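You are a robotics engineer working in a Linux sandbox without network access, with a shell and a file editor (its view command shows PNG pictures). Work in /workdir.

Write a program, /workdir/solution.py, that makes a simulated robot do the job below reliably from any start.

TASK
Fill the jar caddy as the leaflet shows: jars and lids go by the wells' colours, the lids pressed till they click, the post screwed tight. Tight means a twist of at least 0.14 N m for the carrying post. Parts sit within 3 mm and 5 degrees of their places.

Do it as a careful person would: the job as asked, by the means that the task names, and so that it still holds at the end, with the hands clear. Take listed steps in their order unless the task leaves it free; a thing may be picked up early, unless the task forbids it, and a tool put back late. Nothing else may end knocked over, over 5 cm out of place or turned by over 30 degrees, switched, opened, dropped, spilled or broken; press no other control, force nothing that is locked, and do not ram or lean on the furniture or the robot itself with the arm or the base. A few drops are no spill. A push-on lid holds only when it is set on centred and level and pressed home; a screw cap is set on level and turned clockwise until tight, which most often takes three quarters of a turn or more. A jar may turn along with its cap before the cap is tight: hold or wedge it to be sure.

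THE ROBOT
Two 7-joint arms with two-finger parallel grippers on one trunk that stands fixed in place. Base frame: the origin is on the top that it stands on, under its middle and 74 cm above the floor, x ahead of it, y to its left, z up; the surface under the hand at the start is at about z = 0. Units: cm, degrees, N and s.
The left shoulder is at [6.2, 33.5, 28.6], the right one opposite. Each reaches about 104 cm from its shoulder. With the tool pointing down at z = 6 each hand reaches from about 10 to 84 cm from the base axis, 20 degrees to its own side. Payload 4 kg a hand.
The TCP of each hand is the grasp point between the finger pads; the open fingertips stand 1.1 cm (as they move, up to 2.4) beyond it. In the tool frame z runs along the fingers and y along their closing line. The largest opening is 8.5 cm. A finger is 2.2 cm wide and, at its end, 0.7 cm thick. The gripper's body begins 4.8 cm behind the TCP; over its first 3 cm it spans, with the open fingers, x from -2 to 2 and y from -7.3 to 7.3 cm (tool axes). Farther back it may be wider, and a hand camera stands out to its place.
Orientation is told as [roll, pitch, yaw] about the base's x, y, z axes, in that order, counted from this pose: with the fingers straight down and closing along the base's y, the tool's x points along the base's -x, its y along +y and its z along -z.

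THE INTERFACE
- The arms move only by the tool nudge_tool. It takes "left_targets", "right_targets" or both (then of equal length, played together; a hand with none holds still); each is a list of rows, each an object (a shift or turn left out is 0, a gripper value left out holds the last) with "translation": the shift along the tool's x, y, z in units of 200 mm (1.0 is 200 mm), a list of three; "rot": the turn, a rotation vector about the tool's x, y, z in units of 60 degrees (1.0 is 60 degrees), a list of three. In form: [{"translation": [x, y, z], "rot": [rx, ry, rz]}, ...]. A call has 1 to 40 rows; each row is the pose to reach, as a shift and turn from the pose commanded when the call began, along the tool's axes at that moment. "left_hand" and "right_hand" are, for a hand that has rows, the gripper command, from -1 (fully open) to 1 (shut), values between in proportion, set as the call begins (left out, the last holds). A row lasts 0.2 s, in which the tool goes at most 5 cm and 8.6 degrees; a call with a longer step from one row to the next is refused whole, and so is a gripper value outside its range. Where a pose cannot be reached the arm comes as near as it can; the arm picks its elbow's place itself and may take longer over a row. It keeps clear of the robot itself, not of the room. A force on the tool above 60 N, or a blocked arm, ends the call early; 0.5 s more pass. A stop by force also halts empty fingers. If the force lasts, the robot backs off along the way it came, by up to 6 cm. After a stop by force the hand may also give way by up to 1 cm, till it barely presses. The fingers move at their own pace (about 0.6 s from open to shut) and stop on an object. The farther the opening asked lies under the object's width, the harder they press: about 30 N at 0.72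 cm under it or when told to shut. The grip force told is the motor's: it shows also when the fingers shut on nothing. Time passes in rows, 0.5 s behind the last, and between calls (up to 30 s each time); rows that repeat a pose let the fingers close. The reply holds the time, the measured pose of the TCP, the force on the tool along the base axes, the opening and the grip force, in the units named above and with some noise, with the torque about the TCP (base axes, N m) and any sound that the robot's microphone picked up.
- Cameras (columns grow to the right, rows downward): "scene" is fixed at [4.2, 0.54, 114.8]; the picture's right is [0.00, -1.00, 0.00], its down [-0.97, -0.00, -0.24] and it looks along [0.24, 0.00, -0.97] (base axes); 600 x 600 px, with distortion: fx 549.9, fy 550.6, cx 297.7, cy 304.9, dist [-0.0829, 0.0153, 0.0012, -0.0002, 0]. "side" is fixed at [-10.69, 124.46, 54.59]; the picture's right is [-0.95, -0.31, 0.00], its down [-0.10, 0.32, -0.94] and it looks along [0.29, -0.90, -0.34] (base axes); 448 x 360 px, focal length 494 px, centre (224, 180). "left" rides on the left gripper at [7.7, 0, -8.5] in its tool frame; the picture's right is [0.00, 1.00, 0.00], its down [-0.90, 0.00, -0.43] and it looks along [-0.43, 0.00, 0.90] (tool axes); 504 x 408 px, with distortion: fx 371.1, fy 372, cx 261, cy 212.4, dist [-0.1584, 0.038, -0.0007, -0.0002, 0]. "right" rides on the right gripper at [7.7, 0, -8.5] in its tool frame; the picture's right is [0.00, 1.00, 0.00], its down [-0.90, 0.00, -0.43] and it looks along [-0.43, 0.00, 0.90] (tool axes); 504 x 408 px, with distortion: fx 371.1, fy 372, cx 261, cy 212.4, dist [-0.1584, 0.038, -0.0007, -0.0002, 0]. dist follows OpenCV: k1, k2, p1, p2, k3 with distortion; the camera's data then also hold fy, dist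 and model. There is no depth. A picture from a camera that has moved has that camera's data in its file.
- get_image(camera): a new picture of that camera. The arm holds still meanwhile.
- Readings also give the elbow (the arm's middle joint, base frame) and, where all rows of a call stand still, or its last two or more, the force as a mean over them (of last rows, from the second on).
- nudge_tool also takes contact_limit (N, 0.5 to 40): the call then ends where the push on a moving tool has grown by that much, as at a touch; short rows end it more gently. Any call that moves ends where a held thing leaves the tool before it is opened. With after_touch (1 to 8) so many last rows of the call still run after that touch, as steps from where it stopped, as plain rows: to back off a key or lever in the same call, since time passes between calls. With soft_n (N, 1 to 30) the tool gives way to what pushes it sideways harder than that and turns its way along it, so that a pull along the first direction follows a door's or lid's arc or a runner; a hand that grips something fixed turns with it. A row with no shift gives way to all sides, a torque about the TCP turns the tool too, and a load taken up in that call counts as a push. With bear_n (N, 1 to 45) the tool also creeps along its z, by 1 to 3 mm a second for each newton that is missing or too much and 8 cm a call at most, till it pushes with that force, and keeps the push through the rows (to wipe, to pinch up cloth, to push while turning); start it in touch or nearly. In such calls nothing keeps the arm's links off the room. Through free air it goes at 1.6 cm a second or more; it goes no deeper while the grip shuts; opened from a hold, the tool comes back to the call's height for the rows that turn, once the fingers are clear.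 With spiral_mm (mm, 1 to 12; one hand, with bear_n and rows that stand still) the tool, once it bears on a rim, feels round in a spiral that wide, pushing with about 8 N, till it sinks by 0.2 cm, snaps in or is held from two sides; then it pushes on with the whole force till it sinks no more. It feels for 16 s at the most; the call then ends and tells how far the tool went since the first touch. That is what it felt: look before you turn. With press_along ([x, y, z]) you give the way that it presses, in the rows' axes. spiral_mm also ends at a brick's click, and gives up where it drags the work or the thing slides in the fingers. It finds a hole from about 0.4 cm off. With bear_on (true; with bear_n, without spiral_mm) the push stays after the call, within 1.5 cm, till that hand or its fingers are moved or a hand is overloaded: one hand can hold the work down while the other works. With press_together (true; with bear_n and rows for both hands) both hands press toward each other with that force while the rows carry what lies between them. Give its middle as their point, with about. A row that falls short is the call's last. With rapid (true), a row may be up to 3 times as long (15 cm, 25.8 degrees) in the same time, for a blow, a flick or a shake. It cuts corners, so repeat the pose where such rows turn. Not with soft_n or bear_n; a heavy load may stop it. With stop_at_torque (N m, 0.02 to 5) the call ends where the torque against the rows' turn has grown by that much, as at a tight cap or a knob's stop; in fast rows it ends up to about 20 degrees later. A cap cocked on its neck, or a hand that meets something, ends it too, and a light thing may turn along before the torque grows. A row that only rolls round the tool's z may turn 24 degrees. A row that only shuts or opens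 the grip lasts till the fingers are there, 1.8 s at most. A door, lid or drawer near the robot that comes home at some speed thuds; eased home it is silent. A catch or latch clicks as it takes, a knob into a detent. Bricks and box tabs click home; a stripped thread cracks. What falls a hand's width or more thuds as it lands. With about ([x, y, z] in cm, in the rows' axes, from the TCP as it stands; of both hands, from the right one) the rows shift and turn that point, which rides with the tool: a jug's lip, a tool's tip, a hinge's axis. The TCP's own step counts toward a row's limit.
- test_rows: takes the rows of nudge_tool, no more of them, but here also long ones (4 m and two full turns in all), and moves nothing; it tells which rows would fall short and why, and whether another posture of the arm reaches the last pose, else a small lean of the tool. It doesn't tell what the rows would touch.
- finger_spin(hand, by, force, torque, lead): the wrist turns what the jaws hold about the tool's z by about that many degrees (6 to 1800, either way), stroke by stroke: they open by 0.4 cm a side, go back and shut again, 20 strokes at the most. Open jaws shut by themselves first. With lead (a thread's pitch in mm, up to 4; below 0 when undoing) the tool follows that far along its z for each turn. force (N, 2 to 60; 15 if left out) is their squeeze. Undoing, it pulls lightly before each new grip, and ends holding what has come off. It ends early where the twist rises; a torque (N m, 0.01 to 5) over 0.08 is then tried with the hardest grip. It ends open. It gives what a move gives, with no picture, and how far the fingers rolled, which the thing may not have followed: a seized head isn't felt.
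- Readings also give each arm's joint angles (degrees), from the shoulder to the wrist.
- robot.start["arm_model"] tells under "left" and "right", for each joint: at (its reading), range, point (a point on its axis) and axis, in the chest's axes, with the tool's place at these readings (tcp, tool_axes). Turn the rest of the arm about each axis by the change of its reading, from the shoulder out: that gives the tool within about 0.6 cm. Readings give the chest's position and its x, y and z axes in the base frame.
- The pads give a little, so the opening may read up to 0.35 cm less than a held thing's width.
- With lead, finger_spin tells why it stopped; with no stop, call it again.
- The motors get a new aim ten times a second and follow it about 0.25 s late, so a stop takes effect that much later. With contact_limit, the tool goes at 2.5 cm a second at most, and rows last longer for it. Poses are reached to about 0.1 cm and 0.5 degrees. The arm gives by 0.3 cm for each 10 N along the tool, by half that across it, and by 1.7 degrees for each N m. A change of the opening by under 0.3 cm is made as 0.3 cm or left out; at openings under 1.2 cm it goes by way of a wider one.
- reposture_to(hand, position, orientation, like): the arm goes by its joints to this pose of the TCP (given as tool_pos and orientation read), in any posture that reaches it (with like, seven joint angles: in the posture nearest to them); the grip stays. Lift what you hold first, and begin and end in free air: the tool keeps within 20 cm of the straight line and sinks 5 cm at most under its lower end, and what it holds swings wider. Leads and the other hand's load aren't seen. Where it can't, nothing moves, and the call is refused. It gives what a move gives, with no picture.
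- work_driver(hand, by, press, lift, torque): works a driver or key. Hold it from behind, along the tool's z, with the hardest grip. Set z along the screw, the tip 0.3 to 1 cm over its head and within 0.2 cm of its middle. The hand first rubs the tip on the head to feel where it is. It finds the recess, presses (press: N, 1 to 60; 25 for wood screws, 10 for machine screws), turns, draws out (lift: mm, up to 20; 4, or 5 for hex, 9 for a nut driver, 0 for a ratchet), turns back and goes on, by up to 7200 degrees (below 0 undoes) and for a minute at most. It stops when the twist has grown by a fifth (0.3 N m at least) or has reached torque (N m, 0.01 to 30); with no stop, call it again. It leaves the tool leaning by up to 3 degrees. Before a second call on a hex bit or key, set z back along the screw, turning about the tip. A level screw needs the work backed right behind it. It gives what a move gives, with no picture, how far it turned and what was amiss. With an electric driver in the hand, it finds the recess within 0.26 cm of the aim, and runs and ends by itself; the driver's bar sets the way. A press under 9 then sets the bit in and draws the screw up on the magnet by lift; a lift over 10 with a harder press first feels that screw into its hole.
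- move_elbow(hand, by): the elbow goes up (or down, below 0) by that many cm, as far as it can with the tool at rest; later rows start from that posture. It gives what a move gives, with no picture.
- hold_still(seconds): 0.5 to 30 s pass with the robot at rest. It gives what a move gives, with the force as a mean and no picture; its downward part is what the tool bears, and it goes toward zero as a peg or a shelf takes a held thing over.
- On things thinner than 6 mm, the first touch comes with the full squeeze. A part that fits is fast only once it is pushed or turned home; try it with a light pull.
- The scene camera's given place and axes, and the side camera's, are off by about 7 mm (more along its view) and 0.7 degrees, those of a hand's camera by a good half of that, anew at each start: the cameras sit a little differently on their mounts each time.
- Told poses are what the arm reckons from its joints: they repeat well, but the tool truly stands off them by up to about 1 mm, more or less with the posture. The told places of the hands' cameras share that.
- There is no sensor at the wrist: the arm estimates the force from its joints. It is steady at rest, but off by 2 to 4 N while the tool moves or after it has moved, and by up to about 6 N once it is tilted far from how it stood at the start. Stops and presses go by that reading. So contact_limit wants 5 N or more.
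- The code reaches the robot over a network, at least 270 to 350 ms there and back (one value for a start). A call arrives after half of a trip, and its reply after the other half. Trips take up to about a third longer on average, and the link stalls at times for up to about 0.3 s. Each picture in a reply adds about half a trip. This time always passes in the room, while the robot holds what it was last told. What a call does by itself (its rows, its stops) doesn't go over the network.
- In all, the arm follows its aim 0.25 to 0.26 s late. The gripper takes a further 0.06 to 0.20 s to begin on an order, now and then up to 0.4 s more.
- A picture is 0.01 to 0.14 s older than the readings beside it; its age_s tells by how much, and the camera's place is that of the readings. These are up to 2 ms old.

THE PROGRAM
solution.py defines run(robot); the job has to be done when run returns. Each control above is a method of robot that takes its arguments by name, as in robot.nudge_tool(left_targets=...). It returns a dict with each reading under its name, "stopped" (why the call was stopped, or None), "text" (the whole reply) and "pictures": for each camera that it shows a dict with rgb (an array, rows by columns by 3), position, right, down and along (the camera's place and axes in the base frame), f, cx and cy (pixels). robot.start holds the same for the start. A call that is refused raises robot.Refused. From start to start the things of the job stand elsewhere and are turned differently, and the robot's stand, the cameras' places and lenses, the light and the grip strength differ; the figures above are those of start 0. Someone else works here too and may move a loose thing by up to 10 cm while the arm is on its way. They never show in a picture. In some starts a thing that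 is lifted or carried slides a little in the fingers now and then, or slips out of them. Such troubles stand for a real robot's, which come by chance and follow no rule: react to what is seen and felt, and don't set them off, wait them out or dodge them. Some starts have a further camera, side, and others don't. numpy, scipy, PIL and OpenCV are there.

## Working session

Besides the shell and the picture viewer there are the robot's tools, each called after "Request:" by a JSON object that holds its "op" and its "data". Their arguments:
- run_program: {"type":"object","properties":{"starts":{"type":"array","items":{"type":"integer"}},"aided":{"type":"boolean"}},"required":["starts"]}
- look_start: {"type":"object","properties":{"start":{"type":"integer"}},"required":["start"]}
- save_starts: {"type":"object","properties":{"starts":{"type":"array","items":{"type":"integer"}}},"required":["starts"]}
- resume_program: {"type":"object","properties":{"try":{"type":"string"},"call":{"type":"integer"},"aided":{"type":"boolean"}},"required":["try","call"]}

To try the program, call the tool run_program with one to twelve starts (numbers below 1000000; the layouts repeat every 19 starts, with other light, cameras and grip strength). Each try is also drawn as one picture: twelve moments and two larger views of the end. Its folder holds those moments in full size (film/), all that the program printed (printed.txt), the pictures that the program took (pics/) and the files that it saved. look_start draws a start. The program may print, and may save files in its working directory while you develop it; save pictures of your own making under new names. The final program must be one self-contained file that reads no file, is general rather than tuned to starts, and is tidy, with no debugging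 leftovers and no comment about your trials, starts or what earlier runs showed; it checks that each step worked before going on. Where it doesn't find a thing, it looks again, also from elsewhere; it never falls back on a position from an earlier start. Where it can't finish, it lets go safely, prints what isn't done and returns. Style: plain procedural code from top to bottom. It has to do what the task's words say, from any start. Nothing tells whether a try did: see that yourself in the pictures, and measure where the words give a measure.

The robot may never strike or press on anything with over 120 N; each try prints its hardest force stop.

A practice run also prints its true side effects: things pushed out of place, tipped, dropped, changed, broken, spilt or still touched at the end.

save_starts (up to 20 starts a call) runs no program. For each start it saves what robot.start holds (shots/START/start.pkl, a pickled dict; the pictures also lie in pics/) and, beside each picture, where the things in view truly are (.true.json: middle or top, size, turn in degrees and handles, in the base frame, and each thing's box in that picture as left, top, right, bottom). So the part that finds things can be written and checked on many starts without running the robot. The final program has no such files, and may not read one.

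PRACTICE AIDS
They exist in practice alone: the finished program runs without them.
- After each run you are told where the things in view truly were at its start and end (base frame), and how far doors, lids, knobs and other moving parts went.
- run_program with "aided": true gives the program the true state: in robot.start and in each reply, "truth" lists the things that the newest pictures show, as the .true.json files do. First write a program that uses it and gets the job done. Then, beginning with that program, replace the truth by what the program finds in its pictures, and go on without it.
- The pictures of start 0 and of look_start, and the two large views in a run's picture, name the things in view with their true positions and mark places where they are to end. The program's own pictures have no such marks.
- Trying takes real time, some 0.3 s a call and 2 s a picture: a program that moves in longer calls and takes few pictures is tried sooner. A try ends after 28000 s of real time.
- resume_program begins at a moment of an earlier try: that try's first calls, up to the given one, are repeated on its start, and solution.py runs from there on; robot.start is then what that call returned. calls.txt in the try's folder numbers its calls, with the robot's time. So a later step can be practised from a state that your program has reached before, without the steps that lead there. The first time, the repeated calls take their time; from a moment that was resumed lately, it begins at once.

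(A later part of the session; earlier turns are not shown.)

```bash
cd /workdir; cat src/c_plan.py
```

```text
# ---------------------------------------------------------------- arms and free space

def tool_pose(hand):
    readings = STATE['readings']
    turn = Rotation.from_euler('xyz', readings[f'{hand}_orientation'], degrees=True)
    return np.array(readings[f'{hand}_tool_pos'], float), turn.as_matrix() @ TOOL_DOWN


def joints_of(hand):
    return np.array(STATE['readings'][f'{hand}_joint angles']) * JOINT_SIGNS[hand]


def opening_of(hand):
    return STATE['readings'][f'{hand}_grip_width']


def holds(hand):
    return bool(STATE['held']) and STATE['held']['hand'] == hand


def holding():
    return STATE['held']['hand'], STATE['held']['part'], STATE['held']['grip']


def tool_axes(yaw, pitch=0):
    return Rotation.from_euler('xyz', (0, pitch, yaw), degrees=True).as_matrix() @ TOOL_DOWN


def joints_for(hand, position, axes):
    """The joint angles that reach a pose with the elbow up, or None."""
    wrist = position - WRIST_TO_TCP * axes[:, 2] - SHOULDERS[hand]
    reach = np.linalg.norm(wrist)
    bend = np.arccos(np.clip((reach ** 2 - UPPER_ARM ** 2 - FOREARM ** 2) / (2 * UPPER_ARM * FOREARM), -1, 1))
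    swing = np.arctan2(wrist[1], wrist[0])
    lift = np.arccos(wrist[2] / reach) - np.arctan2(FOREARM * np.sin(bend), UPPER_ARM + FOREARM * np.cos(bend))
    rest = Rotation.from_euler('ZY', (swing, lift + bend)).as_matrix().T @ (axes * [-1, -1, 1])
    sign = 1 if rest[0, 2] > -abs(rest[1, 2]) else -1
    joints = np.degrees([swing, lift, 0, bend, np.arctan2(sign * rest[1, 2], sign * rest[0, 2]),
                         sign * np.arccos(np.clip(rest[2, 2], -1, 1)),
                         np.arctan2(sign * rest[2, 1], -sign * rest[2, 0])])
    return joints if joints[3] > 20 and (abs(joints) < JOINT_LIMITS - 4).all() else None


def arm_chain(hand, joints):
    """Elbows, wrists, TCPs and tool axes for rows of joint angles."""
    joints = np.atleast_2d(joints)
    upper = Rotation.from_euler('ZYZ', joints[:, :3], degrees=True)
    lower = upper * Rotation.from_euler('y', joints[:, 3:4], degrees=True)
    tool = lower * Rotation.from_euler('ZYZ', joints[:, 4:], degrees=True)
    elbows = SHOULDERS[hand] + UPPER_ARM * upper.as_matrix()[..., 2]
    wrists = elbows + FOREARM * lower.as_matrix()[..., 2]
    return elbows, wrists, wrists + WRIST_TO_TCP * tool.as_matrix()[..., 2], tool.as_matrix() * [-1, -1, 1]


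@cache
def hand_points(opening):
    """Points that enclose the hand, its camera and the wrist, in the tool's axes."""
    body = [radius * circle(12) + [0, 0, z] for z, radius in
            ((-10, 4.2), (-12, 4.4), (-14.5, 5.2), (-18, 5.4), (-22, 5.6), (-26, 6), (-31, 6.5), (-36, 5))]
    fittings = [box_points((-5.8, -1.9, -12), (-3, 1.9, -8), 2), box_points((6.4, -1.8, -11.7), (10, 1.8, -8.1), 1.8),
                box_points((3.5, -4.9, -16.6), (8.2, 4.9, -13.3), 2.5)]
    return np.concatenate(finger_pieces(opening) + body + fittings)


def rod_distance(points, start, end, radius):
    start, way = np.array(start, float), np.subtract(end, start)
    shares = np.clip((points - start) @ way / (way @ way), 0, 1)
    return np.linalg.norm(points - start - shares[:, None] * way, axis=1) - radius


def room_distance(points, *skipped):
    """How far points are from all that stands on the table. Heights over flat tops count more, being known well."""
    x, z = points[:, 0], points[:, 2]
    rods = [((0, 0, 0), (0, 0, 120), 5.3), ((2, 0, 8), (2, 0, 10), 6)]   # the scene camera's stand
    rods += [(shoulder * [1, 1, 0], shoulder, 5.5) for shoulder in SHOULDERS.values()]
    distances = [3 * z]
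    if 'leaflet' in ROOM:
        behind, across, _ = to_flat(ROOM['leaflet'], points).T
        distances += [np.max([z * LEAFLET_SLOPE[0] - behind * LEAFLET_SLOPE[2], abs(across) - LEAFLET_HALF,
                              z - LEAFLET_LENGTH * LEAFLET_SLOPE[2]], axis=0) - 1.2,
                      np.maximum(ROOM['leaflet'][0] + SILL_BEHIND - x, z - SILL_TOP),
                      ROOM['leaflet'][0] + WALL_BEHIND - x,
                      np.maximum(-inside_by(ROOM['caddy'], CADDY_HALF, points), 2 * (z - CADDY_TOP))]
        distances += [np.maximum(-inside_by(mat, MAT_HALF, points) - .2, 3 * (z - MAT_TOP)) for mat in ROOM['mats']]
        rods.append((*from_flat(ROOM['caddy'], [(0, 0, 0), (0, 0, STUD_TOP - .4)]), .4))
        rods += [(*from_flat(mat, [(*MAT_PIN, 0), (*MAT_PIN, 1.8)]), .9)
                 for mat in ROOM['mats'] if mat[1] < ROOM['caddy'][1]]
    distances += [rod_distance(points, *rod) for rod in rods]
    low, high = points.min(0) - 14, points.max(0) + 14
    for part in PARTS.values():
        near = part['foot'] is not None and (low < part['foot']).all() and (part['foot'] < high).all()
        if near and not any(part is other for other in skipped):
            distances.append(solid_distance(part, points))
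    return np.min(distances, axis=0)


def arm_clearance(hand, joints, points):
    """How far an arm at these joint angles keeps from the room, and it and its hand's points from the other arm."""
    other = other_hand(hand)
    elbows, wrists = arm_chain(hand, joints)[:2]
    shares = np.linspace(0, 1, 6)[:, None, None]
    links = np.vstack([*(elbows + shares * (wrists - elbows)), *(elbows + .6 * shares * (SHOULDERS[hand] - elbows))])
    corners = [SHOULDERS[other]] + [a[0] for a in arm_chain(other, joints_of(other))[:3]]
    return min(room_distance(links).min() - 6,
               *(rod_distance(these, start, end, 7 + radius).min()
                 for these, radius in ((links, 6), (points[::5], 0)) for start, end in zip(corners, corners[1:])))


def other_hand(hand):
    return 'left' if hand == 'right' else 'right'


def load_points():
    """Points round the held part, in the tool's axes."""
    _, part, grip = holding()
    return rim_points(part['kind'], grip['foot'], grip['axis'], 8)


def path_clearance(hand, postures):
    """The least clearance of the arm, the hand and its load as the joints go straight from posture to posture."""
    joints = np.vstack([np.linspace(a, b, 2 + int(abs(b - a)[:6].max() / 3 + abs(b - a)[6] / 12))
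                        for a, b in zip(postures, postures[1:])])
    local = hand_points(round(opening_of(hand), 1))[::3]
    part = STATE['held']['part'] if holds(hand) else None
    if part:
        local = np.vstack([local, load_points()])
    positions, axes = arm_chain(hand, joints)[2:]
    points = (positions[:, None] + local @ np.swapaxes(axes, 1, 2)).reshape(-1, 3)
    return min(room_distance(points, part).min(), arm_clearance(hand, joints, points))


# ---------------------------------------------------------------- planning how to move a part

def grips_of(kind):
    """Ways to hold a part: its foot and axis in the tool's axes, with the axis leaning from the hand's by lean."""
    if kind == 'jar':
        table = [(lean, 3.6 + .3 * (0 < lean < 140), 0, 1, 4.2) for lean in (0, 12, 22, 35, 50, 62, 90, 130, 155, 180)]
    elif kind == 'lid':
        tip = finger_tip(4.5)
        table = [(0, .45, 0, tip, 4.5)]
        table += [(lean, .55, .18 / np.sin(np.radians(lean)) - 1.1, tip, 4.5) for lean in (12, 22, 34, 46, 58)]
        table += [(180 - lean, LID_HEIGHT - station, -x, z, width) for lean, station, x, z, width in table]
        table += [(90, .8, 0, 1.4, 4.5)]
    else:
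        table = [(0, 10.05, 0, .65, KNOB_WIDTH), (-45, 4.7, 0, 1.9, 1.2), (-55, 5.3, 0, 1.9, 1.2),
                 (90, 6, 0, 1.8, 1.2), (90, 3.6, 0, 1.9, 1.2), (90, 10.05, 0, 1.4, KNOB_WIDTH)]
    table += [(-lean, station, -x, z, width) for lean, station, x, z, width in table if 0 < lean < 180]
    grips = []
    for lean, station, x, z, width in table:
        axis = np.array([np.sin(np.radians(lean)), 0, -np.cos(np.radians(lean))])
        grips.append(dict(lean=lean, foot=np.array([x, 0, z]) - station * axis, axis=axis, width=width))
    if kind != 'post':   # by its two ends
        length = SHAPES[kind]['solids'][0][1]
        grips += [dict(lean=90, foot=np.array([0, -side * length / 2, finger_tip(length) + beyond]),
                       axis=np.array([0., side, 0]), width=length) for side in (-1, 1) for beyond in (-.5, .7)]
    return grips


def holding_pose(grip, foot, axis, like):
    """The tool's pose at which a part in this grip has this foot and axis, with the tool's axes nearest to like."""
    frame = frame_about(grip['axis'], (0, 1, 0))
    axes = frame_about(axis, like @ frame[:, 0]) @ frame.T
    return foot - axes @ grip['foot'], axes


def drawn_back(position, axes):
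    """The place, back along the fingers, from which the hand looks at a part and goes for it."""
    return position - axes[:, 2] * max(9, (HOVER_HEIGHT - position[2]) / max(-axes[2, 2], .75))


def raised(position):
    return position + UP * max(7, HOVER_HEIGHT - position[2])


def grip_clearance(part, grip, position, axes, opening):
    """The least clearance as the open hand comes along its fingers and the shut one goes straight up."""
    shares = np.array([0, .07, .16, .3, .5, .75, 1])[:, None, None]
    coming = hand_points(opening) @ axes.T + position + shares * (drawn_back(position, axes) - position)
    going = hand_points(grip['width']) @ axes.T + position + shares[::2] * (raised(position) - position)
    below = position + axes @ grip['foot'] - (SEATS['lid'] - SEATS['jar']) * UP
    under = [jar for jar in PARTS.values() if jar['placed'] and np.linalg.norm(jar['foot'] - below) < 1.3]
    return room_distance(np.vstack([*coming, *going]), part, *under).min()


def best_stance(part, hand, grip, foot, axis, slacks, margin):
    """The best turn of the hand round a part at this pose, and the fingers' opening; None if there is no room."""
    stances = []
    round_it = frame_about(axis, np.cross(UP, axis) + .01 * from_flat((0, 0, ROOM['caddy'][2]), (1, 0, 0))[0])
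    for axes in frame_about(np.tile(axis, (24, 1)), circle(24) @ round_it.T) @ frame_about(grip['axis'], (0, 1, 0)).T:
        position, tilt = foot - axes @ grip['foot'], angle_between(axes[:, 2], -UP)
        if tilt > 66 or any(hand == name and np.linalg.norm(position - place) < 2.5 and np.trace(axes.T @ turn) > 2.7
                            for name, place, turn in STATE['shunned']):
            continue
        joints = [joints_for(hand, place, axes) for place in (position, drawn_back(position, axes), raised(position))]
        if any(angles is None for angles in joints) or np.ptp(joints, axis=0)[4:].max() > 50:
            continue
        strain = np.maximum(abs(np.array(joints)) - JOINT_LIMITS + 14, 0).max() / 15 + max(70 - joints[0][3], 0) / 40
        strain += max(-HANDS[hand] * position[1] - 8, 0) / 25
        cost = (tilt / 50) ** 2 + strain + abs(joints[0][6] - joints_of(hand)[6]) / 500 + 3 * axes[2, 1] ** 2
        stances.append(dict(cost=cost, position=position, axes=axes, joints=joints))
    best = None
    for stance in sorted(stances, key=lambda stance: stance['cost']):
        if best and stance['cost'] >= best['cost']:
            break
        points = hand_points(grip['width']) @ stance['axes'].T + stance['position']
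        if arm_clearance(hand, stance['joints'], points) < 1:
            continue
        for slack in slacks:
            opening = round(grip['width'] + slack, 1)
            room = grip_clearance(part, grip, stance['position'], stance['axes'], opening)
            cost = stance['cost'] + 3 * max(1.05 - room, 0) + (slacks[0] - slack)
            if room > margin and (not best or cost < best['cost']):
                best = dict(stance, cost=cost, opening=opening, room=room)
            if room > 1.05 or room < -1:
                break
    return best


def seat_of(part):
    """Where a part's foot belongs in the caddy."""
    place = (0, 0) if part['kind'] == 'post' else WELLS[ROOM['wells'].index(part['colour']), :2]
    return from_flat(ROOM['caddy'], (*place, SEATS[part['kind']]))[0]


def is_on_stud(part):
    """Whether a part is the post and stands on the stud. It may have taken the thread, so it must not be lifted."""
    return part['kind'] == 'post' and part['axis'][2] > .97 and np.linalg.norm(part['foot'] - seat_of(part)) < 1.3


def lying_axes(kind):
    """Directions in which a part may lie; the post's knob is thicker than its foot."""
    return list(unit(circle(8) + .063 * (kind == 'post') * UP))


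def free_places(part, axes):
    """Poses with one of the axes in which a part can rest on level ground, away from other things, the best first."""
    spots = np.meshgrid(np.arange(16, 52, 1.5), layout_middle() + np.arange(-51, 52, 1.5), 0)
    spots = np.stack(spots, -1).reshape(-1, 3)
    spots[:, 2] = ground_height(spots)
    length = SHAPES[part['kind']]['solids'][-1][1]
    from_shoulders = np.min([np.linalg.norm((spots - shoulder)[:, :2], axis=1) for shoulder in SHOULDERS.values()], 0)
    merit = np.minimum(room_distance(spots + 3 * UP, part), 5 + length / 2) - .3 * np.maximum(29 - from_shoulders, 0)
    merit -= (.03 * np.linalg.norm(spots[:, :2] - ROOM['caddy'][:2], axis=1)
              + .02 * np.linalg.norm(spots - part['foot'], axis=1))
    for mat in ROOM['mats']:
        merit[abs(inside_by(mat, MAT_HALF, spots)) < max(3.5, length / 2 + .5)] -= 20
    merit[spots[:, 2] > MAT_TOP] -= 20
    places = []
    for _ in range(8):
        spot = spots[merit.argmax()]
        merit[np.linalg.norm(spots - spot, axis=1) < 8] -= 3
        for axis in axes:
            foot = spot - length / 2 * axis
            places.append((foot + UP * (spot[2] - rim_points(part['kind'], foot, axis)[:, 2].min()), axis))
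    return places


def plan_move(part, foot, axis, stage, margin):
    """The best move of a part from a pose, or None. Stage 0 takes it to its seat; stages 1, 2 and 3 put it in the
    open, standing, lying and upside down, at a place from which a move of the stage before can go on."""
    kind = part['kind']
    grips = [grip for grip in grips_of(kind) if abs(grip['lean']) <= (35 if kind == 'jar' else 25, 70, 180, 180)[stage]]
    places = free_places(part, ([UP], lying_axes(kind), [-UP])[stage - 1]) if stage else [(seat_of(part), UP)]
    places = [place for place in places if not stage or np.linalg.norm(place[0] - foot) > 3 or place[1] @ axis < .9]
    slacks = PICK_SLACKS if margin > 0 else TIGHT_SLACKS
    picks = [(hand, grip, best_stance(part, hand, grip, foot, axis, slacks, margin))
             for hand in HANDS for grip in grips]
    leads_on = cache(lambda k: not stage or plan_move(part, *places[k], stage - 1, .6))
    plans = []
    for hand, grip, pick in sorted((pick for pick in picks if pick[2]), key=lambda pick: pick[2]['cost']):
        for k, place in enumerate(places):
            put = best_stance(part, hand, grip, *place, PUT_SLACKS, margin)
            if put and leads_on(k):
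                plans.append(dict(hand=hand, grip=grip, pick=pick, put=put, foot=place[0], axis=place[1],
                                  final=not stage))
                break
        if len(plans) > 3:
            break
    return min(plans, key=lambda plan: plan['pick']['cost'] + plan['put']['cost'], default=None)


def next_move(part, margin, first_stage=0):
    stages = range(first_stage, 1 if is_on_stud(part) else 4)
    plans = (plan_move(part, part['foot'], part['axis'], stage, margin) for stage in stages)
    return next(filter(None, plans), None)
```

```bash
cd /workdir; cat src/d_move.py
```

```text
# ---------------------------------------------------------------- moving

def command(control, **arguments):
    """Calls one of the robot's controls, and keeps track of the readings, the sounds and what is held."""
    robot = STATE['robot']
    try:
        reply = getattr(robot, control)(**arguments)
    except robot.Refused as refusal:
        raise Refusal(f'{control} was refused: {refusal}')
    STATE['readings'].update(reply)
    STATE['heard'] += str(reply.get('heard', ''))
    held = STATE['held']
    if held:
        position, axes = tool_pose(held['hand'])
        held['part'].update(foot=position + axes @ held['grip']['foot'], axis=axes @ held['grip']['axis'])
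        if opening_of(held['hand']) < held['grip']['width'] - .85:
            STATE['held'] = None
            lose(held['part'])
            raise Trouble(f"the {held['part']['name']} slipped out")
    return reply


def lose(part):
    part.update(last=mark_of(part), foot=None, axis=None, placed=False, fast=False, askew=False)


def take_picture(hand):
    return prepare_picture(command('get_image', camera=hand)['pictures'][hand], hand, opening_of(hand))


def rows_through(hand, places, axes=None):
    """Rows that take the tool through the places, turning it to axes on the way to the first."""
    start, start_axes = tool_pose(hand)
    turn = np.zeros(3) if axes is None else Rotation.from_matrix(start_axes.T @ axes).as_rotvec(degrees=True)
    rows, last = [], start
    for place in places:
        count = 1 + int(max(np.linalg.norm(place - last) / 3, 0 if rows else np.linalg.norm(turn) / 6))
        shares = np.arange(1, count + 1) / count
        rows += [{'translation': ((last + share * (place - last) - start) @ start_axes / 20).tolist(),
                  'rot': (turn * (1 if rows else share) / 60).tolist()} for share in shares]
        last = place
    return rows


def move(hand, places, axes=None, **options):
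    return command('nudge_tool', **{f'{hand}_targets': rows_through(hand, places, axes)}, **options)


def can_move(hand, places, axes):
    return 'fall short' not in command('test_rows', **{f'{hand}_targets': rows_through(hand, places, axes)})['text']


def set_fingers(hand, opening):
    command('nudge_tool', **{f'{hand}_targets': [{}] * 4, f'{hand}_hand': max(1 - 2 * opening / 8.5, -1)})


def feel_down(hand, position, axes, slow_from, limit):
    """Lowers the tool till it touches, slowly near position. Gives how far above that it ends, and if it touched."""
    heights = np.arange(slow_from, -.6, -.12)
    stopped = move(hand, position + heights[:, None] * UP, axes, contact_limit=limit)['stopped']
    above = tool_pose(hand)[0][2] - position[2]
    return above, bool(stopped) or above > heights[-1] + .25


def swing(hand, position, axes, joints):
    """Takes an arm by its joints to a pose; where that is refused, the tool goes the same way by rows."""
    angles = Rotation.from_matrix(axes @ TOOL_DOWN).as_euler('xyz', degrees=True)
    try:
        command('reposture_to', hand=hand, position=position.tolist(), orientation=angles.tolist(),
                like=(joints * JOINT_SIGNS[hand]).tolist())
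    except Refusal:
        way = np.linspace(joints_of(hand), joints, 2 + int(abs(joints - joints_of(hand)).max() / 35))[1:]
        for place, turn in zip(*arm_chain(hand, way)[2:]):
            if not can_move(hand, [place], turn) or move(hand, [place], turn)['stopped']:
                break
    reached, reached_axes = tool_pose(hand)
    if np.linalg.norm(reached - position) > 1.5 or np.trace(axes.T @ reached_axes) < 2.95:
        raise Trouble(f"the {hand} arm didn't get there")


def travel(hand, position, axes, enough=2.5):
    """Takes a hand to a pose through free air, higher up if the direct way is too tight."""
    start, start_axes = tool_pose(hand)
    routes = []
    for shift in ((0, 0, 0), (0, 0, 6), (-5, 0, 10), (0, 0, 16), (-10, 0, 16), (6, 0, 12)):
        poses = [(start + shift, start_axes), (position + shift, axes)] * any(shift) + [(position, axes)]
        route = [(place, turn, joints_for(hand, place, turn)) for place, turn in poses]
        if route[-1][2] is None:
            raise Trouble('a pose is out of reach')
        route = [stop for stop in route if stop[2] is not None]
        routes.append((path_clearance(hand, [joints_of(hand)] + [stop[2] for stop in route]) - .1 * len(route), route))
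        if routes[-1][0] > enough:
            break
    room, route = max(routes, key=lambda route: route[0])
    if room < min(0, path_clearance(hand, [joints_of(hand)] * 2) - .8):
        raise Trouble('there is no free way')
    STATE['parked'].discard(hand)
    for stop in route:
        swing(hand, *stop)


def carry(position, axes):
    """Lifts the held part no higher than the way needs, and takes it over the pose at which it is to be put."""
    hand, part, _ = holding()
    poses = [tool_pose(hand), (position + 3.5 * UP, axes)]
    for height in np.arange(CARRY_HEIGHTS[part['kind']], 16, 1.5):
        ends = [(place + UP * max(height - place[2] - (load_points() @ turn[2]).min(), 0), turn)
                for place, turn in poses]
        joints = [joints_for(hand, *end) for end in ends]
        if all(angles is not None for angles in joints) and path_clearance(hand, joints) > 1.5:
            break
    move(hand, [ends[0][0]])
    travel(hand, *ends[1], enough=1)


def park(hand):
    if hand not in STATE['parked']:
        travel(hand, np.array([30., 55 * HANDS[hand], 32]), tool_axes(170 * HANDS[hand]))
        STATE['parked'].add(hand)


def take_turn(hand):
    park(other_hand(hand))


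# ---------------------------------------------------------------- looking round

def view_from(hand, eye, axes):
    """A picture from a place of the camera; none if the hand can't get there."""
    if not holds(hand) and opening_of(hand) < 8:
        set_fingers(hand, 8.5)
    held = STATE['held']
    try:
        travel(hand, eye - axes @ CAMERA_AT, axes)
    except Trouble:
        if STATE['held'] is not held:
            raise
        return []
    return [take_picture(hand)]


def look_round(point, distance, count):
    """Pictures of a point from several sides, taken with the nearer hand as far as it reaches."""
    pictures, yaws = [], []
    for hand in sorted(HANDS, key=lambda hand: abs(np.linalg.norm(SHOULDERS[hand] - point) - 45) + 99 * holds(hand)):
        way = point - SHOULDERS[hand]
        for turn in (70, 290, 180, 120, 240, 30, 330):
            yaw = np.degrees(np.arctan2(way[1], way[0])) + HANDS[hand] * turn
            axes = tool_axes(yaw, 3)
            eye = point - distance * axes @ CAMERA_ALONG + 3 * axes[:, 0]
            joints = joints_for(hand, eye - axes @ CAMERA_AT, axes)
            fresh = all(abs((yaw - used + 180) % 360 - 180) > 35 for used in yaws)
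            if len(pictures) < count and fresh and joints is not None:
                take_turn(hand)
                if path_clearance(hand, [joints] * 2) > 3:
                    pictures += view_from(hand, eye, axes)
                    yaws.append(yaw)
    return pictures


def sweep(hand, places, turn=0):
    """Pictures from a list of places, with the hand turned on by turn at each."""
    take_turn(hand)
    side = HANDS[hand]
    return [picture for (x, y, z), yaw, pitch in places
            for picture in view_from(hand, np.array([x, side * y, z], float), tool_axes(side * (yaw + turn), pitch))]


def calibration_views(hand):
    """Close pictures of the caddy from four sides, each with the caddy in another part of the field."""
    take_turn(hand)
    middle = np.array([*ROOM['caddy'][:2], CADDY_TOP - .8])
    way, pictures = middle - SHOULDERS[hand], []
    for turn, pitch, distance, aside in ((65, 12, 25, 5), (150, -5, 24, -5), (210, 15, 27, 5), (295, -5, 23, -4)):
        axes = tool_axes(np.degrees(np.arctan2(way[1], way[0])) + HANDS[hand] * turn, pitch)
        pictures += view_from(hand, middle + axes @ ([-3, aside, 0] - distance * CAMERA_ALONG), axes)
    return pictures


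def calibrate_cameras(more_pictures):
    """Learns from close pictures of the caddy how the cameras sit. Tells whether its edges then agree."""
    pictures = calibration_views('right') + calibration_views('left') + more_pictures
    return fit_caddy(pictures, (.8, .6, .4, .25, .15, .15), calibrate=True) >= .55


def survey():
    """Looks over the whole table, finds all that is on it and learns how the hands' cameras sit."""
    for hand in sorted(HANDS, key=lambda hand: -HANDS[hand] * tool_pose(hand)[0][1]):
        park(hand)
    pictures = []
    for hand in HANDS:
        pictures += sweep(hand, SURVEY)
        STATE['white'][hand] = find_white([picture for picture in pictures if picture['hand'] == hand])
    central = [picture for picture in pictures if abs(picture['eye'][1]) < 20]
    for hand in HANDS:
        if not find_caddy(central):
            central += sweep(hand, WIDER_SURVEY)
    if 'caddy' not in ROOM:
        raise Trouble("the caddy wasn't found")
    find_furniture(pictures)
    if not calibrate_cameras(central[::2]):
        refind_caddy()
        calibrate_cameras([])
    find_furniture(pictures)
    find_parts(pictures, .45)


def refind_caddy():
    """Seeks the caddy round where it was. Gives the pictures that show it."""
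    for distance in (34, 42):
        pictures = look_round(np.array([*ROOM['caddy'][:2], CADDY_TOP]), distance, 3)
        if pictures and (follow_caddy(pictures) or find_caddy(pictures) and follow_caddy(pictures, (.8, .6, .4))):
            return pictures
    raise Trouble("the caddy wasn't found again")


def follow_caddy(pictures, reaches=(.45,)):
    """Measures the caddy's pose anew, and with it that of the parts in it. Tells whether it was where expected."""
    before = ROOM['caddy']
    seat_placed_parts()
    found = fit_caddy(pictures, (*reaches, .3, .15, .15)) > .5
    if not found:
        ROOM['caddy'] = before
    seat_placed_parts()
    return found


def seat_placed_parts():
    for part in PARTS.values():
        if part['placed']:
            part['foot'] = seat_of(part)


def check_parts(pictures, sought=None):
    """Checks that the loose parts in view are where they were, and measures the sought one closely."""
    for part in sorted(PARTS.values(), key=lambda part: part is not sought):
        if part['foot'] is None or part['placed'] or STATE['held'] and STATE['held']['part'] is part:
            continue
        if part is not sought:
            showing = [picture for picture in pictures if share_in_view(part, picture) > .85]
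            colour, outline = part_scores(part, views_of(part, showing, mark_of(part)),
                                          part['foot'][None], part['axis'][None])
            if not showing or colour[0] > .3 and outline[0] > .15:
                continue
        sure, foot, axis = track_part(part, pictures)
        if sure > .45:
            part.update(foot=foot, axis=axis)
        elif part is sought or sure < .25:
            lose(part)


def search_missing(wanted):
    """Seeks the parts whose place isn't known: round where they were, then all over the table, then farther out.
    For the wanted one, all that is done once more from other angles."""
    for part in PARTS.values():
        while part['foot'] is None and part['searches'] < (MOST_SEARCHES if part is wanted else 2):
            again, scope = divmod(part['searches'], 3) if part['last'] is not None else (part['searches'], 2)
            if scope == 0:
                pictures = look_round(part['last'] * [1, 1, 0], 38 - 8 * again, 3 + 2 * again)
                follow_caddy(pictures)
            else:
                places = SURVEY if scope == 1 else SURVEY + WIDER_SURVEY
                pictures = [picture for hand in HANDS for picture in sweep(hand, places, -35 * again)]
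            check_parts(pictures)
            part['searches'] += 1
            find_parts(pictures, .55 if part['searches'] == 1 else .42)
```

```bash
cd /workdir; cat src/e_task.py; cat src/z_dev.py src/z_drop.py
```

```text
# ---------------------------------------------------------------- the steps

def shun(hand, position, axes):
    STATE['shunned'].append((hand, position, axes))


def pick_up(part, plan):
    """Looks at a part and takes it. Tells whether it did, which it doesn't if the look calls for a new plan."""
    hand, grip, pick = plan['hand'], plan['grip'], plan['pick']
    take_turn(hand)
    try:
        set_fingers(hand, pick['opening'])
        travel(hand, drawn_back(pick['position'], pick['axes']), pick['axes'])
    except Trouble:
        shun(hand, pick['position'], pick['axes'])
        raise
    check_parts([take_picture(hand)], part)
    if any(other['foot'] is None and other['searches'] == 0 for other in PARTS.values()) or part['foot'] is None:
        return False
    position, axes = holding_pose(grip, part['foot'], part['axis'], pick['axes'])
    if (np.linalg.norm(position - pick['position']) > 1.5 or angle_between(axes[:, 2], pick['axes'][:, 2]) > 15
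            or grip_clearance(part, grip, position, axes, pick['opening']) < min(pick['room'] - .15, .3)):
        return False
    way = [drawn_back(position, axes), position - 6.5 * axes[:, 2], position]
    if not can_move(hand, way, axes):
        shun(hand, position, axes)
        raise Trouble(f"the {part['name']} can't be reached that way")
    move(hand, way[:2], axes)
    move(hand, way[2:], axes, contact_limit=7)
    if np.linalg.norm(tool_pose(hand)[0] - position) > .35:
        shun(hand, position, axes)
        raise Trouble(f"the fingers met something on the way to the {part['name']}")
    set_fingers(hand, 0)
    if abs(opening_of(hand) - grip['width']) > .45:
        set_fingers(hand, pick['opening'])
        raise Trouble(f"the fingers didn't get hold of the {part['name']}")
    STATE['held'] = dict(hand=hand, part=part, grip=dict(grip))
    part['searches'] = 0
    return True


def measure_grip(picture):
    """Measures how the held part sits between the fingers; it may have slid down or turned."""
    hand, part, grip = holding()
    position, axes = tool_pose(hand)
    views, closing = views_of(part, [picture], position), axes[:, 1]
    across, down, _ = frame_about(closing, np.cross(closing, UP)).T
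    freedom = np.array([[*.04 * across, 0, 0, 0], [*.25 * down, 0, 0, 0], [*.1 * closing, 0, 0, 0],
                        [0, 0, 0, *.1 * closing]])

    def poses(rows):
        turned = Rotation.from_rotvec(rows[:, 2:] * closing).apply(part['axis'])
        return mark_of(part) + rows[:, :2] @ [across, down] - SHAPES[part['kind']]['mark'] * turned, turned

    guesses = np.random.default_rng(0).normal(size=(600, 3)) * [.2, .7, .25]
    slid = climb(lambda rows: match_score(part, views, *poses(rows)) - .15 * rows[:, 0] ** 2, guesses,
                 np.array([.1, .3, .1]), count=120)[0]
    starts = np.array([(0, sunk, turn) for sunk in (0, slid[1]) for turn in (0, -.2, .2, -.42, .42, -.7, .7)] + [slid])
    matches = [judge_pose(part, views, foot, axis, freedom, resting=False) for foot, axis in zip(*poses(starts))]
    counts = np.array([len(part_outline(part, foot, axis, picture['eye'])[0]) for _, foot, axis in matches])
    merits = np.array([match[0] for match in matches]) * np.sqrt(counts / counts[0]) + .07 * (starts == 0).all(1)
    sure, foot, axis = matches[merits.argmax()]
    if sure > (.55 if merits.argmax() else .4):
        grip.update(foot=grip['foot'] + (foot - part['foot']) @ axes * [1, 0, 1], axis=axis @ axes)
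        part.update(foot=position + axes @ grip['foot'], axis=axis)


def check_colour(picture):
    """Makes sure, seen from close by, that the held part isn't another one of its kind."""
    part = STATE['held']['part']
    views = views_of(part, [picture], mark_of(part))
    likeness = {other['name']: part_scores(other, views, part['foot'][None], part['axis'][None])[0, 0]
                for other in PARTS.values() if other['kind'] == part['kind'] and not other['placed']}
    best = PARTS[max(likeness, key=likeness.get)]
    if likeness[best['name']] > max(.35, 2 * likeness[part['name']]):
        for key in ('foot', 'axis', 'last'):
            best[key], part[key] = part[key], best[key]
        STATE['held']['part'] = best
        raise Trouble(f"that was the {best['name']}, not the {part['name']}")


def let_go(opening):
    hand = STATE['held']['hand']
    STATE['held'] = None
    set_fingers(hand, opening)


def draw_back(hand):
    move(hand, [drawn_back(*tool_pose(hand))])


def carry_over(plan):
    """Carries the held part over its place and looks at both. Gives the tool's pose that puts it there."""
    hand, part, grip = holding()
    refound = False
    for _ in range(4):
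        put = plan['put']
        try:
            carry(put['position'], put['axes'])
        except Trouble:
            if STATE['held']:
                shun(hand, put['position'], put['axes'])
            raise
        picture = take_picture(hand)
        measure_grip(picture)
        if plan['final']:
            check_colour(picture)
            if not follow_caddy([picture]) and not refound:
                refind_caddy()
                take_turn(hand)
                refound = True
            plan['foot'] = seat_of(part)
        position, axes = holding_pose(grip, plan['foot'], plan['axis'], put['axes'])
        here, turn = tool_pose(hand)
        if np.linalg.norm((position - here)[:2]) < 2.5 and np.trace(axes.T @ turn) > 2.97:
            return position, axes
        plan['put'] = best_stance(part, hand, grip, plan['foot'], plan['axis'], PUT_SLACKS, .1)
        if not plan['put']:
            break
    raise Trouble(f"the {part['name']} can't be put there as it is held")


def lower_to(hand, position, axes, height):
    """Brings the tool over a pose at the height that it has, and then down to this height above the pose."""
    move(hand, [np.r_[position[:2], tool_pose(hand)[0][2]], position + height * UP], axes)


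def set_down(plan):
    """Sets the held part down in the open."""
    hand, part, _ = holding()
    position, axes = carry_over(plan)
    lower_to(hand, position, axes, 3)
    if not feel_down(hand, position, axes, 1.2, 6)[1]:
        feel_down(hand, position - UP, axes, .3, 6)
    let_go(plan['put']['opening'] + .5)
    part.update(foot=np.r_[part['foot'][:2], plan['foot'][2]], axis=plan['axis'])
    draw_back(hand)


def set_in(plan):
    """Sets the held part into its well, on its jar or on the stud, and feels that it has gone in."""
    hand, part, _ = holding()
    entry = ENTRIES[part['kind']]
    for _ in range(3):
        position, axes = carry_over(plan)
        lower_to(hand, position, axes, entry + 1.5)
        above, touched = feel_down(hand, position, axes, entry + .4, 8)
        if .55 * entry < above < entry + .6:
            command('nudge_tool', **{f'{hand}_targets': [{}] * 3}, bear_n=10, spiral_mm=4)
            above = tool_pose(hand)[0][2] - position[2]
        if touched and above <= .55 * entry or 'snap' in STATE['heard']:
            return
        move(hand, [tool_pose(hand)[0] + .5 * UP])
        if move(hand, [tool_pose(hand)[0] + 2.5 * UP], contact_limit=6)['stopped'] and part['kind'] == 'post':
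            feel_down(hand, position + above * UP, axes, .3, 6)   # it hangs on the thread, so it is on after all
            return
    raise Trouble(f"the {part['name']} didn't go in")


def press_lid(lid, hand):
    """Presses a lid that lies on its jar with the shut fingertips till it clicks."""
    position, axes = tool_pose(hand)
    axes = frame_about(-UP, axes[:, 0])
    top = seat_of(lid) + (LID_HEIGHT + finger_tip(0)) * UP
    move(hand, [position + 3 * UP, top + 1.2 * UP], axes)
    set_fingers(hand, 0)
    for depth in (0, .25, .45):
        if 'snap' not in STATE['heard']:
            feel_down(hand, top, axes, .5, 8)
            command('nudge_tool', **{f'{hand}_targets': [{}] * 8}, bear_n=45)
        if 'snap' not in STATE['heard'] and depth:
            move(hand, [tool_pose(hand)[0] - depth * UP] * 4)
        move(hand, [top + 1.2 * UP])
    move(hand, [raised(top)])
    lid['fast'] = 'snap' in STATE['heard']
    if not lid['fast']:
        lid['placed'] = False
        raise Trouble(f"the {lid['name']} didn't click")


def spin_post(hand, way, twist):
    """Turns the post by its knob, on (1) or off (-1). Tells whether it got tight, or came off.

    The strokes keep to the middle of the wrist's range; toward its ends the arm would lose its posture.
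    """
    for _ in range(24):
        stopped = str(command('finger_spin', hand=hand, by=way * POST_STROKE, force=20, torque=twist,
                              lead=way * POST_PITCH_MM)['stopped'])
        if 'torque asked' in stopped:
            return way > 0
        if opening_of(hand) < KNOB_WIDTH + .4:
            return way < 0 and opening_of(hand) > KNOB_WIDTH - .5
        back = -way * POST_STROKE / 2 - joints_of(hand)[6]
        command('nudge_tool', **{f'{hand}_targets': [{'rot': [0, 0, back / 60 * row / 12]} for row in range(1, 13)]})
    return False


def screw_post(post, hand):
    """Turns the post, held on the stud by its knob, till it is tight, and feels that it has gone all the way down."""
    held, start = STATE['held'], tool_pose(hand)[0]
    STATE['held'] = None
    tight = spin_post(hand, 1, POST_TWIST)
    set_fingers(hand, 6)
    axes = frame_about(-UP, tool_pose(hand)[1][:, 0])
    top = np.r_[start[:2], CADDY_TOP + POST_LENGTH + finger_tip(0)]
    move(hand, [tool_pose(hand)[0] + 2 * UP, top + 1.8 * UP])
    set_fingers(hand, 0)
    above, touched = feel_down(hand, top, axes, .9, 6)
    move(hand, [top + 1.8 * UP])
    if tight and touched and above < .35:
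        post.update(foot=seat_of(post), axis=UP, placed=True, fast=True)
        return draw_back(hand)
    if tight and touched:   # it has jammed on the way down, so it is taken off again
        set_fingers(hand, 6)
        move(hand, [start], contact_limit=7)
        if spin_post(hand, -1, 2 * POST_TWIST):
            STATE['held'] = held
    raise Trouble("the post didn't screw down")


def plan_or_make_room(part):
    """Gives the next move: of the part itself, or of a neighbour that is in the way."""
    plan = next_move(part, .45) or next_move(part, .2)
    loose = [other for other in PARTS.values() if other is not part and other['foot'] is not None
             and not other['placed'] and other['name'] not in STATE['moved']]
    for other in sorted(loose, key=lambda other: solid_distance(part, mark_of(other)))[:3]:
        aside = not plan and solid_distance(part, mark_of(other)) < 7 and next_move(other, .2, first_stage=1)
        if aside:
            return other, aside
    plan = plan or next_move(part, -.35) or next_move(part, -.8)
    if not plan:
        lose(part)
        raise Trouble(f"there is no way to take the {part['name']}")
    return part, plan


def advance(part):
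    """Takes one step toward having a part in its place and fast."""
    search_missing(part)
    if part['foot'] is None:
        raise Trouble(f"the {part['name']} wasn't found")
    mover, plan = plan_or_make_room(part)
    if not pick_up(mover, plan):
        return
    if is_on_stud(mover):
        return screw_post(mover, plan['hand'])
    if not plan['final']:
        STATE['moved'].append(mover['name'])
        return set_down(plan)
    STATE['heard'] = ''
    set_in(plan)
    if part['kind'] == 'post':
        return screw_post(part, plan['hand'])
    let_go(plan['put']['opening'])
    part.update(foot=seat_of(part), axis=UP, placed=True)
    if part['kind'] == 'lid':
        return press_lid(part, plan['hand'])
    draw_back(plan['hand'])
    part['fast'] = True


def put_aside():
    """Sets down what is held, standing if it can be, at the nearest free place that the hand reaches."""
    hand, part, grip = holding()
    for axes in ([UP], lying_axes(part['kind']), [-UP]):
        for foot, axis in free_places(part, axes):
            put = best_stance(part, hand, grip, foot, axis, PUT_SLACKS, 0)
            if put:
                return set_down(dict(put=put, foot=foot, axis=axis, final=False))
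    put_down_here()


def put_down_here():
    """Lowers what is held till it touches something, and lets go of it."""
    hand, part, grip = holding()
    move(hand, [tool_pose(hand)[0] * [1, 1, 0] + 2 * UP], contact_limit=6)
    let_go(grip['width'] + 1.5)
    lose(part)


def recover():
    """Brings the hands back into free air, empty, after a step that failed."""
    for unload in [put_aside] * 3 + [put_down_here] * 2:
        try:
            if STATE['held']:
                unload()
            for hand in HANDS:
                if tool_pose(hand)[0][2] < HOVER_HEIGHT - 1:
                    draw_back(hand)
            return
        except Exception as trouble:
            print(trouble)


def attempt(step, *arguments):
    """Runs a step. Where it fails, says why and recovers. Tells whether it went well."""
    try:
        step(*arguments)
        return True
    except Exception as trouble:
        print(trouble)
        recover()
        return False


def finish(part, most_troubles):
    """Works on a part till it is fast in its place, or till too much has gone wrong."""
    STATE.update(shunned=[], moved=[])
    part['searches'] = troubles = 0
    for _ in range(30):
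        given_up = troubles >= most_troubles or part['foot'] is None and part['searches'] >= MOST_SEARCHES
        if part['fast'] or given_up or STATE['held']:
            return
        troubles += not attempt(advance, part)


def straighten(part, top):
    """Bears on the top of a jar that stands askew in its well, or on its lid, and draws it over the well's middle."""
    fingertips = dict(foot=finger_tip(2) * UP, axis=-UP, width=2)
    stances = {hand: best_stance(part, hand, fingertips, top, UP, (0,), .3) for hand in HANDS}
    if not any(stances.values()):
        raise Trouble(f"the {part['name']} stands askew, out of reach")
    hand = min(filter(stances.get, HANDS), key=lambda hand: stances[hand]['cost'])
    position, axes = stances[hand]['position'], stances[hand]['axes']
    take_turn(hand)
    set_fingers(hand, 2)
    travel(hand, raised(position), axes)
    move(hand, [position + 1.5 * UP])
    feel_down(hand, position, axes, 1.2, 6)
    way = np.linspace(0, 1, 6)[:, None] * (part['foot'] - top) * [1, 1, 0]
    move(hand, tool_pose(hand)[0] + np.vstack([way, way[[-1] * 4]]), bear_n=15)
    move(hand, [position + 1.5 * UP])
    move(hand, [raised(position)])


def inspect_caddy(parts):
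    """Looks whether the parts that were put in are in their places, and whether the jars stand straight."""
    pictures = refind_caddy()
    for part in parts:
        if part['fast']:
            foot = part['foot'] - (part['kind'] == 'post') * (SEATS['post'] - CADDY_TOP) * UP
            views = views_of(part, pictures, mark_of(part))
            if len(views) > 1 and part_scores(part, views, foot[None], UP[None])[0, 0] < .15:
                print(f"the {part['name']} isn't in its place")
                lose(part)
    for colour in COLOURS:
        jar, lid = PARTS[f'{colour} jar'], PARTS[f'{colour} lid']
        if jar['fast']:
            part = lid if lid['fast'] else jar
            top = top_of(part, pictures)
            jar['askew'] = np.linalg.norm((top - part['foot'])[:2]) > .45
            if jar['askew']:
                straighten(part, top)


def fill_with(kind):
    """Puts in all parts of one kind, in the leaflet's order, and checks them."""
    parts = [part for part in PARTS.values() if part['kind'] == kind
             and (kind != 'lid' or PARTS[f"{part['colour']} jar"]['fast'])]
    for turn in range(4):
        for part in parts:
            finish(part, 5 if turn else 12)
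        attempt(inspect_caddy, parts)
        if (turn or all(part['fast'] for part in parts)) and not any(part['askew'] for part in PARTS.values()):
            return


def run(robot):
    STATE.update(robot=robot, readings=dict(robot.start), heard='', held=None, parked=set(), shunned=[], moved=[],
                 mount={hand: np.zeros(6) for hand in HANDS}, white={})
    ROOM.clear()
    list_parts()
    if attempt(survey) or attempt(survey):
        for kind in SHAPES:
            fill_with(kind)
    for hand in HANDS:
        attempt(park, hand)
    undone = [name for name, part in PARTS.items() if not part['fast'] or part['askew']]
    print('Not done: ' + ', '.join(undone) if undone else 'The caddy is filled.')


# ================= development logging
import pickle, time, copy, traceback
np.set_printoptions(precision=2, suppress=True, linewidth=200)
DEV = dict(log=open('log.txt', 'w'), pics=[], truth={}, calls=0)
JAR = dict(zip(COLOURS, ['chilli', 'lemon zest', 'pistachio', 'caper', 'cumin', 'salt', 'pepper', 'garlic']))
def log(*a):
    print(f"{DEV['calls']} {STATE['readings'].get('time_s')}", *a, file=DEV['log'], flush=True)
def terr(part, foot, axis):
    t = DEV['truth'].get(JAR[part['colour']] + ' jar' if part['kind'] == 'jar' else part['name'])
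    if not t or foot is None: return ''
    return f"err {foot + axis * SHAPES[part['kind']]['solids'][0][1] / 2 - t['centre']} tilt {angle_between(axis, UP):.0f}/{t['tilt']}"
def wrap(name, after, before=None):
    f = globals()[name]
    def g(*a, **k):
        b = before(*a, **k) if before else None
        r = f(*a, **k); after(r, b, *a, **k); return r
    globals()[name] = g
_command = command
def command(control, **k):
    DEV['calls'] += 1
    try: r = _command(control, **k)
    except Trouble as e:
        log('!!', control, e, STATE['readings'].get('stopped')); raise
    if 'force' in str(r.get('stopped')).lower() and 'contact_limit' not in k or max(np.linalg.norm(r.get(h + '_contact_force', 0)) for h in HANDS) > 50: log('FORCE', control, r.get('stopped'), r.get('left_contact_force'), r.get('right_contact_force'))
    if control == 'get_image':
        DEV['truth'] = {t['name']: t for t in r.get('truth') or []}; h = k['camera']
        DEV['pics'].append(dict(call=DEV['calls'], hand=h, raw={a: b for a, b in r['pictures'][h].items() if a != 'rgb'}, opening=opening_of(h), pose=tool_pose(h), truth=DEV['truth'],
            PARTS=copy.deepcopy(PARTS), ROOM=copy.deepcopy(ROOM), mount=copy.deepcopy(STATE['mount']), white=dict(STATE['white']), held=copy.deepcopy(STATE['held'])))
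    elif r.get('heard') or (r.get('stopped') and 'contact_limit' not in k) or control == 'finger_spin' or 'bear_n' in k:
        h = k.get('hand') or ('left' if 'left_targets' in k else 'right')
        log('  ', control, {a: b for a, b in k.items() if 'targets' not in a and a not in ('like', 'orientation', 'position')}, r.get('heard'), r.get('stopped'), r.get(h + '_tool_pos'), r.get(h + '_contact_force'), r.get(h + '_ft_torque') if control == 'finger_spin' else '', r.get('fingers rolled', ''), *([r.get(h + '_elbow'), joints_of(h)[6], opening_of(h)] if control == 'finger_spin' else []))
    return r
_print = print
def print(*a, **k):
    if 'file' not in k: log('PRINT', *a)
    _print(*a, **k)
wrap('plan_or_make_room', lambda r, b, p: log('PLAN', r[0]['name'], r[1]['hand'], r[1]['grip']['lean'], 'final' if r[1]['final'] else f"to {r[1]['foot']} {r[1]['axis']}", 'from', r[0]['foot'], r[0]['axis'], f"room {r[1]['pick']['room']:.1f}/{r[1]['pick']['opening']} {r[1]['put']['room']:.1f}"))
wrap('track_part', lambda r, b, p, pics: log('  track', p['name'], f'{r[0]:.2f}', None if r[1] is None else r[1] - p['foot'], terr(p, r[1], r[2])))
wrap('measure_grip', lambda r, b, pic: log('  held', f"z {tool_pose(pic['hand'])[0][2]:.1f}", STATE['held']['grip']['foot'] - b['foot'], f"{angle_between(STATE['held']['grip']['axis'], b['axis']):.1f}", 'w', opening_of(pic['hand']), terr(STATE['held']['part'], STATE['held']['part']['foot'], STATE['held']['part']['axis'])), lambda pic: dict(STATE['held']['grip']))
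wrap('fit_caddy', lambda r, b, *a, **k: log('  caddy', f'{r:.2f}', ROOM['caddy'] - b, *([ROOM['caddy'], STATE['mount']] if k else [])), lambda *a, **k: ROOM['caddy'].copy())
wrap('feel_down', lambda r, b, h, *a: log('  feel', f'{r[0]:.2f}', r[1], STATE['readings'][h + '_contact_force']))
wrap('lose', lambda r, b, p: log('  LOST', p['name'], p['last']))
wrap('find_parts', lambda r, b, *a: log('  find', [(n, None if PARTS[n]['foot'] is None else PARTS[n]['foot']) for n in b if len(b) < 6 or PARTS[n]['foot'] is None]), lambda *a: [n for n, p in PARTS.items() if p['foot'] is None])
wrap('inspect_caddy', lambda r, b, parts: log('  inspected'))
_carry = carry
def carry(position, axes):
    log('  carry from', tool_pose(STATE['held']['hand'])[0]); _carry(position, axes)
_run = run
def run(robot):
    try: _run(robot)
    except Exception:
        log(traceback.format_exc()); raise
    finally:
        log('END cpu', round(time.process_time())); pickle.dump(DEV['pics'], open('pics.pkl', 'wb'))

_travel0 = travel
def travel(hand, position, axes, enough=2.5):
    try: return _travel0(hand, position, axes, enough)
    except Trouble as e:
        if 'slipped' not in str(e):
            log('TRAVEL', e, hand, 'joints', joints_of(hand), 'other', joints_of(other_hand(hand)), 'from', tool_pose(hand)[0], 'to', position, joints_for(hand, position, axes), 'w', opening_of(hand))
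            DEV['pics'][-1].setdefault('fails', []).append((hand, position, axes, {k: v for k, v in STATE['readings'].items() if k.startswith(('left', 'right'))}, copy.deepcopy(PARTS))) if DEV['pics'] else None
        raise
wrap('top_of', lambda r, b, p, pics: np.hypot(*(r - p['foot'])[:2]) > .25 and log('  TOP', p['name'], r - p['foot'], terr(p, p['foot'], p['axis'])))


# ---- test harness: lets parts fall on the way
DROP = dict(rng=None, done={}, rate=dict(jar=.15, lid=.2, post=.4))
_travel = travel
def travel(hand, position, axes, enough=2.5):
    if DROP['rng'] is None: DROP['rng'] = np.random.default_rng(int(abs(ROOM.get('caddy', [0])[0] * 1000 + sum(STATE['robot'].start['left_tool_pos']) * 100)))
    rng = DROP['rng']
    if holds(hand) and enough == 1:
        part = STATE['held']['part']; n = DROP['done'].get(part['name'], 0)
        if n < 1 and rng.random() < DROP['rate'][part['kind']]:
            DROP['done'][part['name']] = n + 1
            j0, j1 = joints_of(hand), joints_for(hand, position, axes)
            if j1 is not None:
                p, a = (v[0] for v in arm_chain(hand, j0 + rng.uniform(0, 1) * (j1 - j0))[2:])
                p2 = p + UP * rng.uniform(1, 4); a2 = a @ Rotation.from_euler('y', rng.choice([-1, 1]) * rng.uniform(0, 45), degrees=True).as_matrix()
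                j = joints_for(hand, p2, a2)
                if j is not None and path_clearance(hand, [j0, j]) > 1: p, a = p2, a2
                _travel(hand, p, a, 1); log('DROP', part['name'], part['foot'], part['axis'])
                set_fingers(hand, 8); set_fingers(hand, 0)
    return _travel(hand, position, axes, enough)
```

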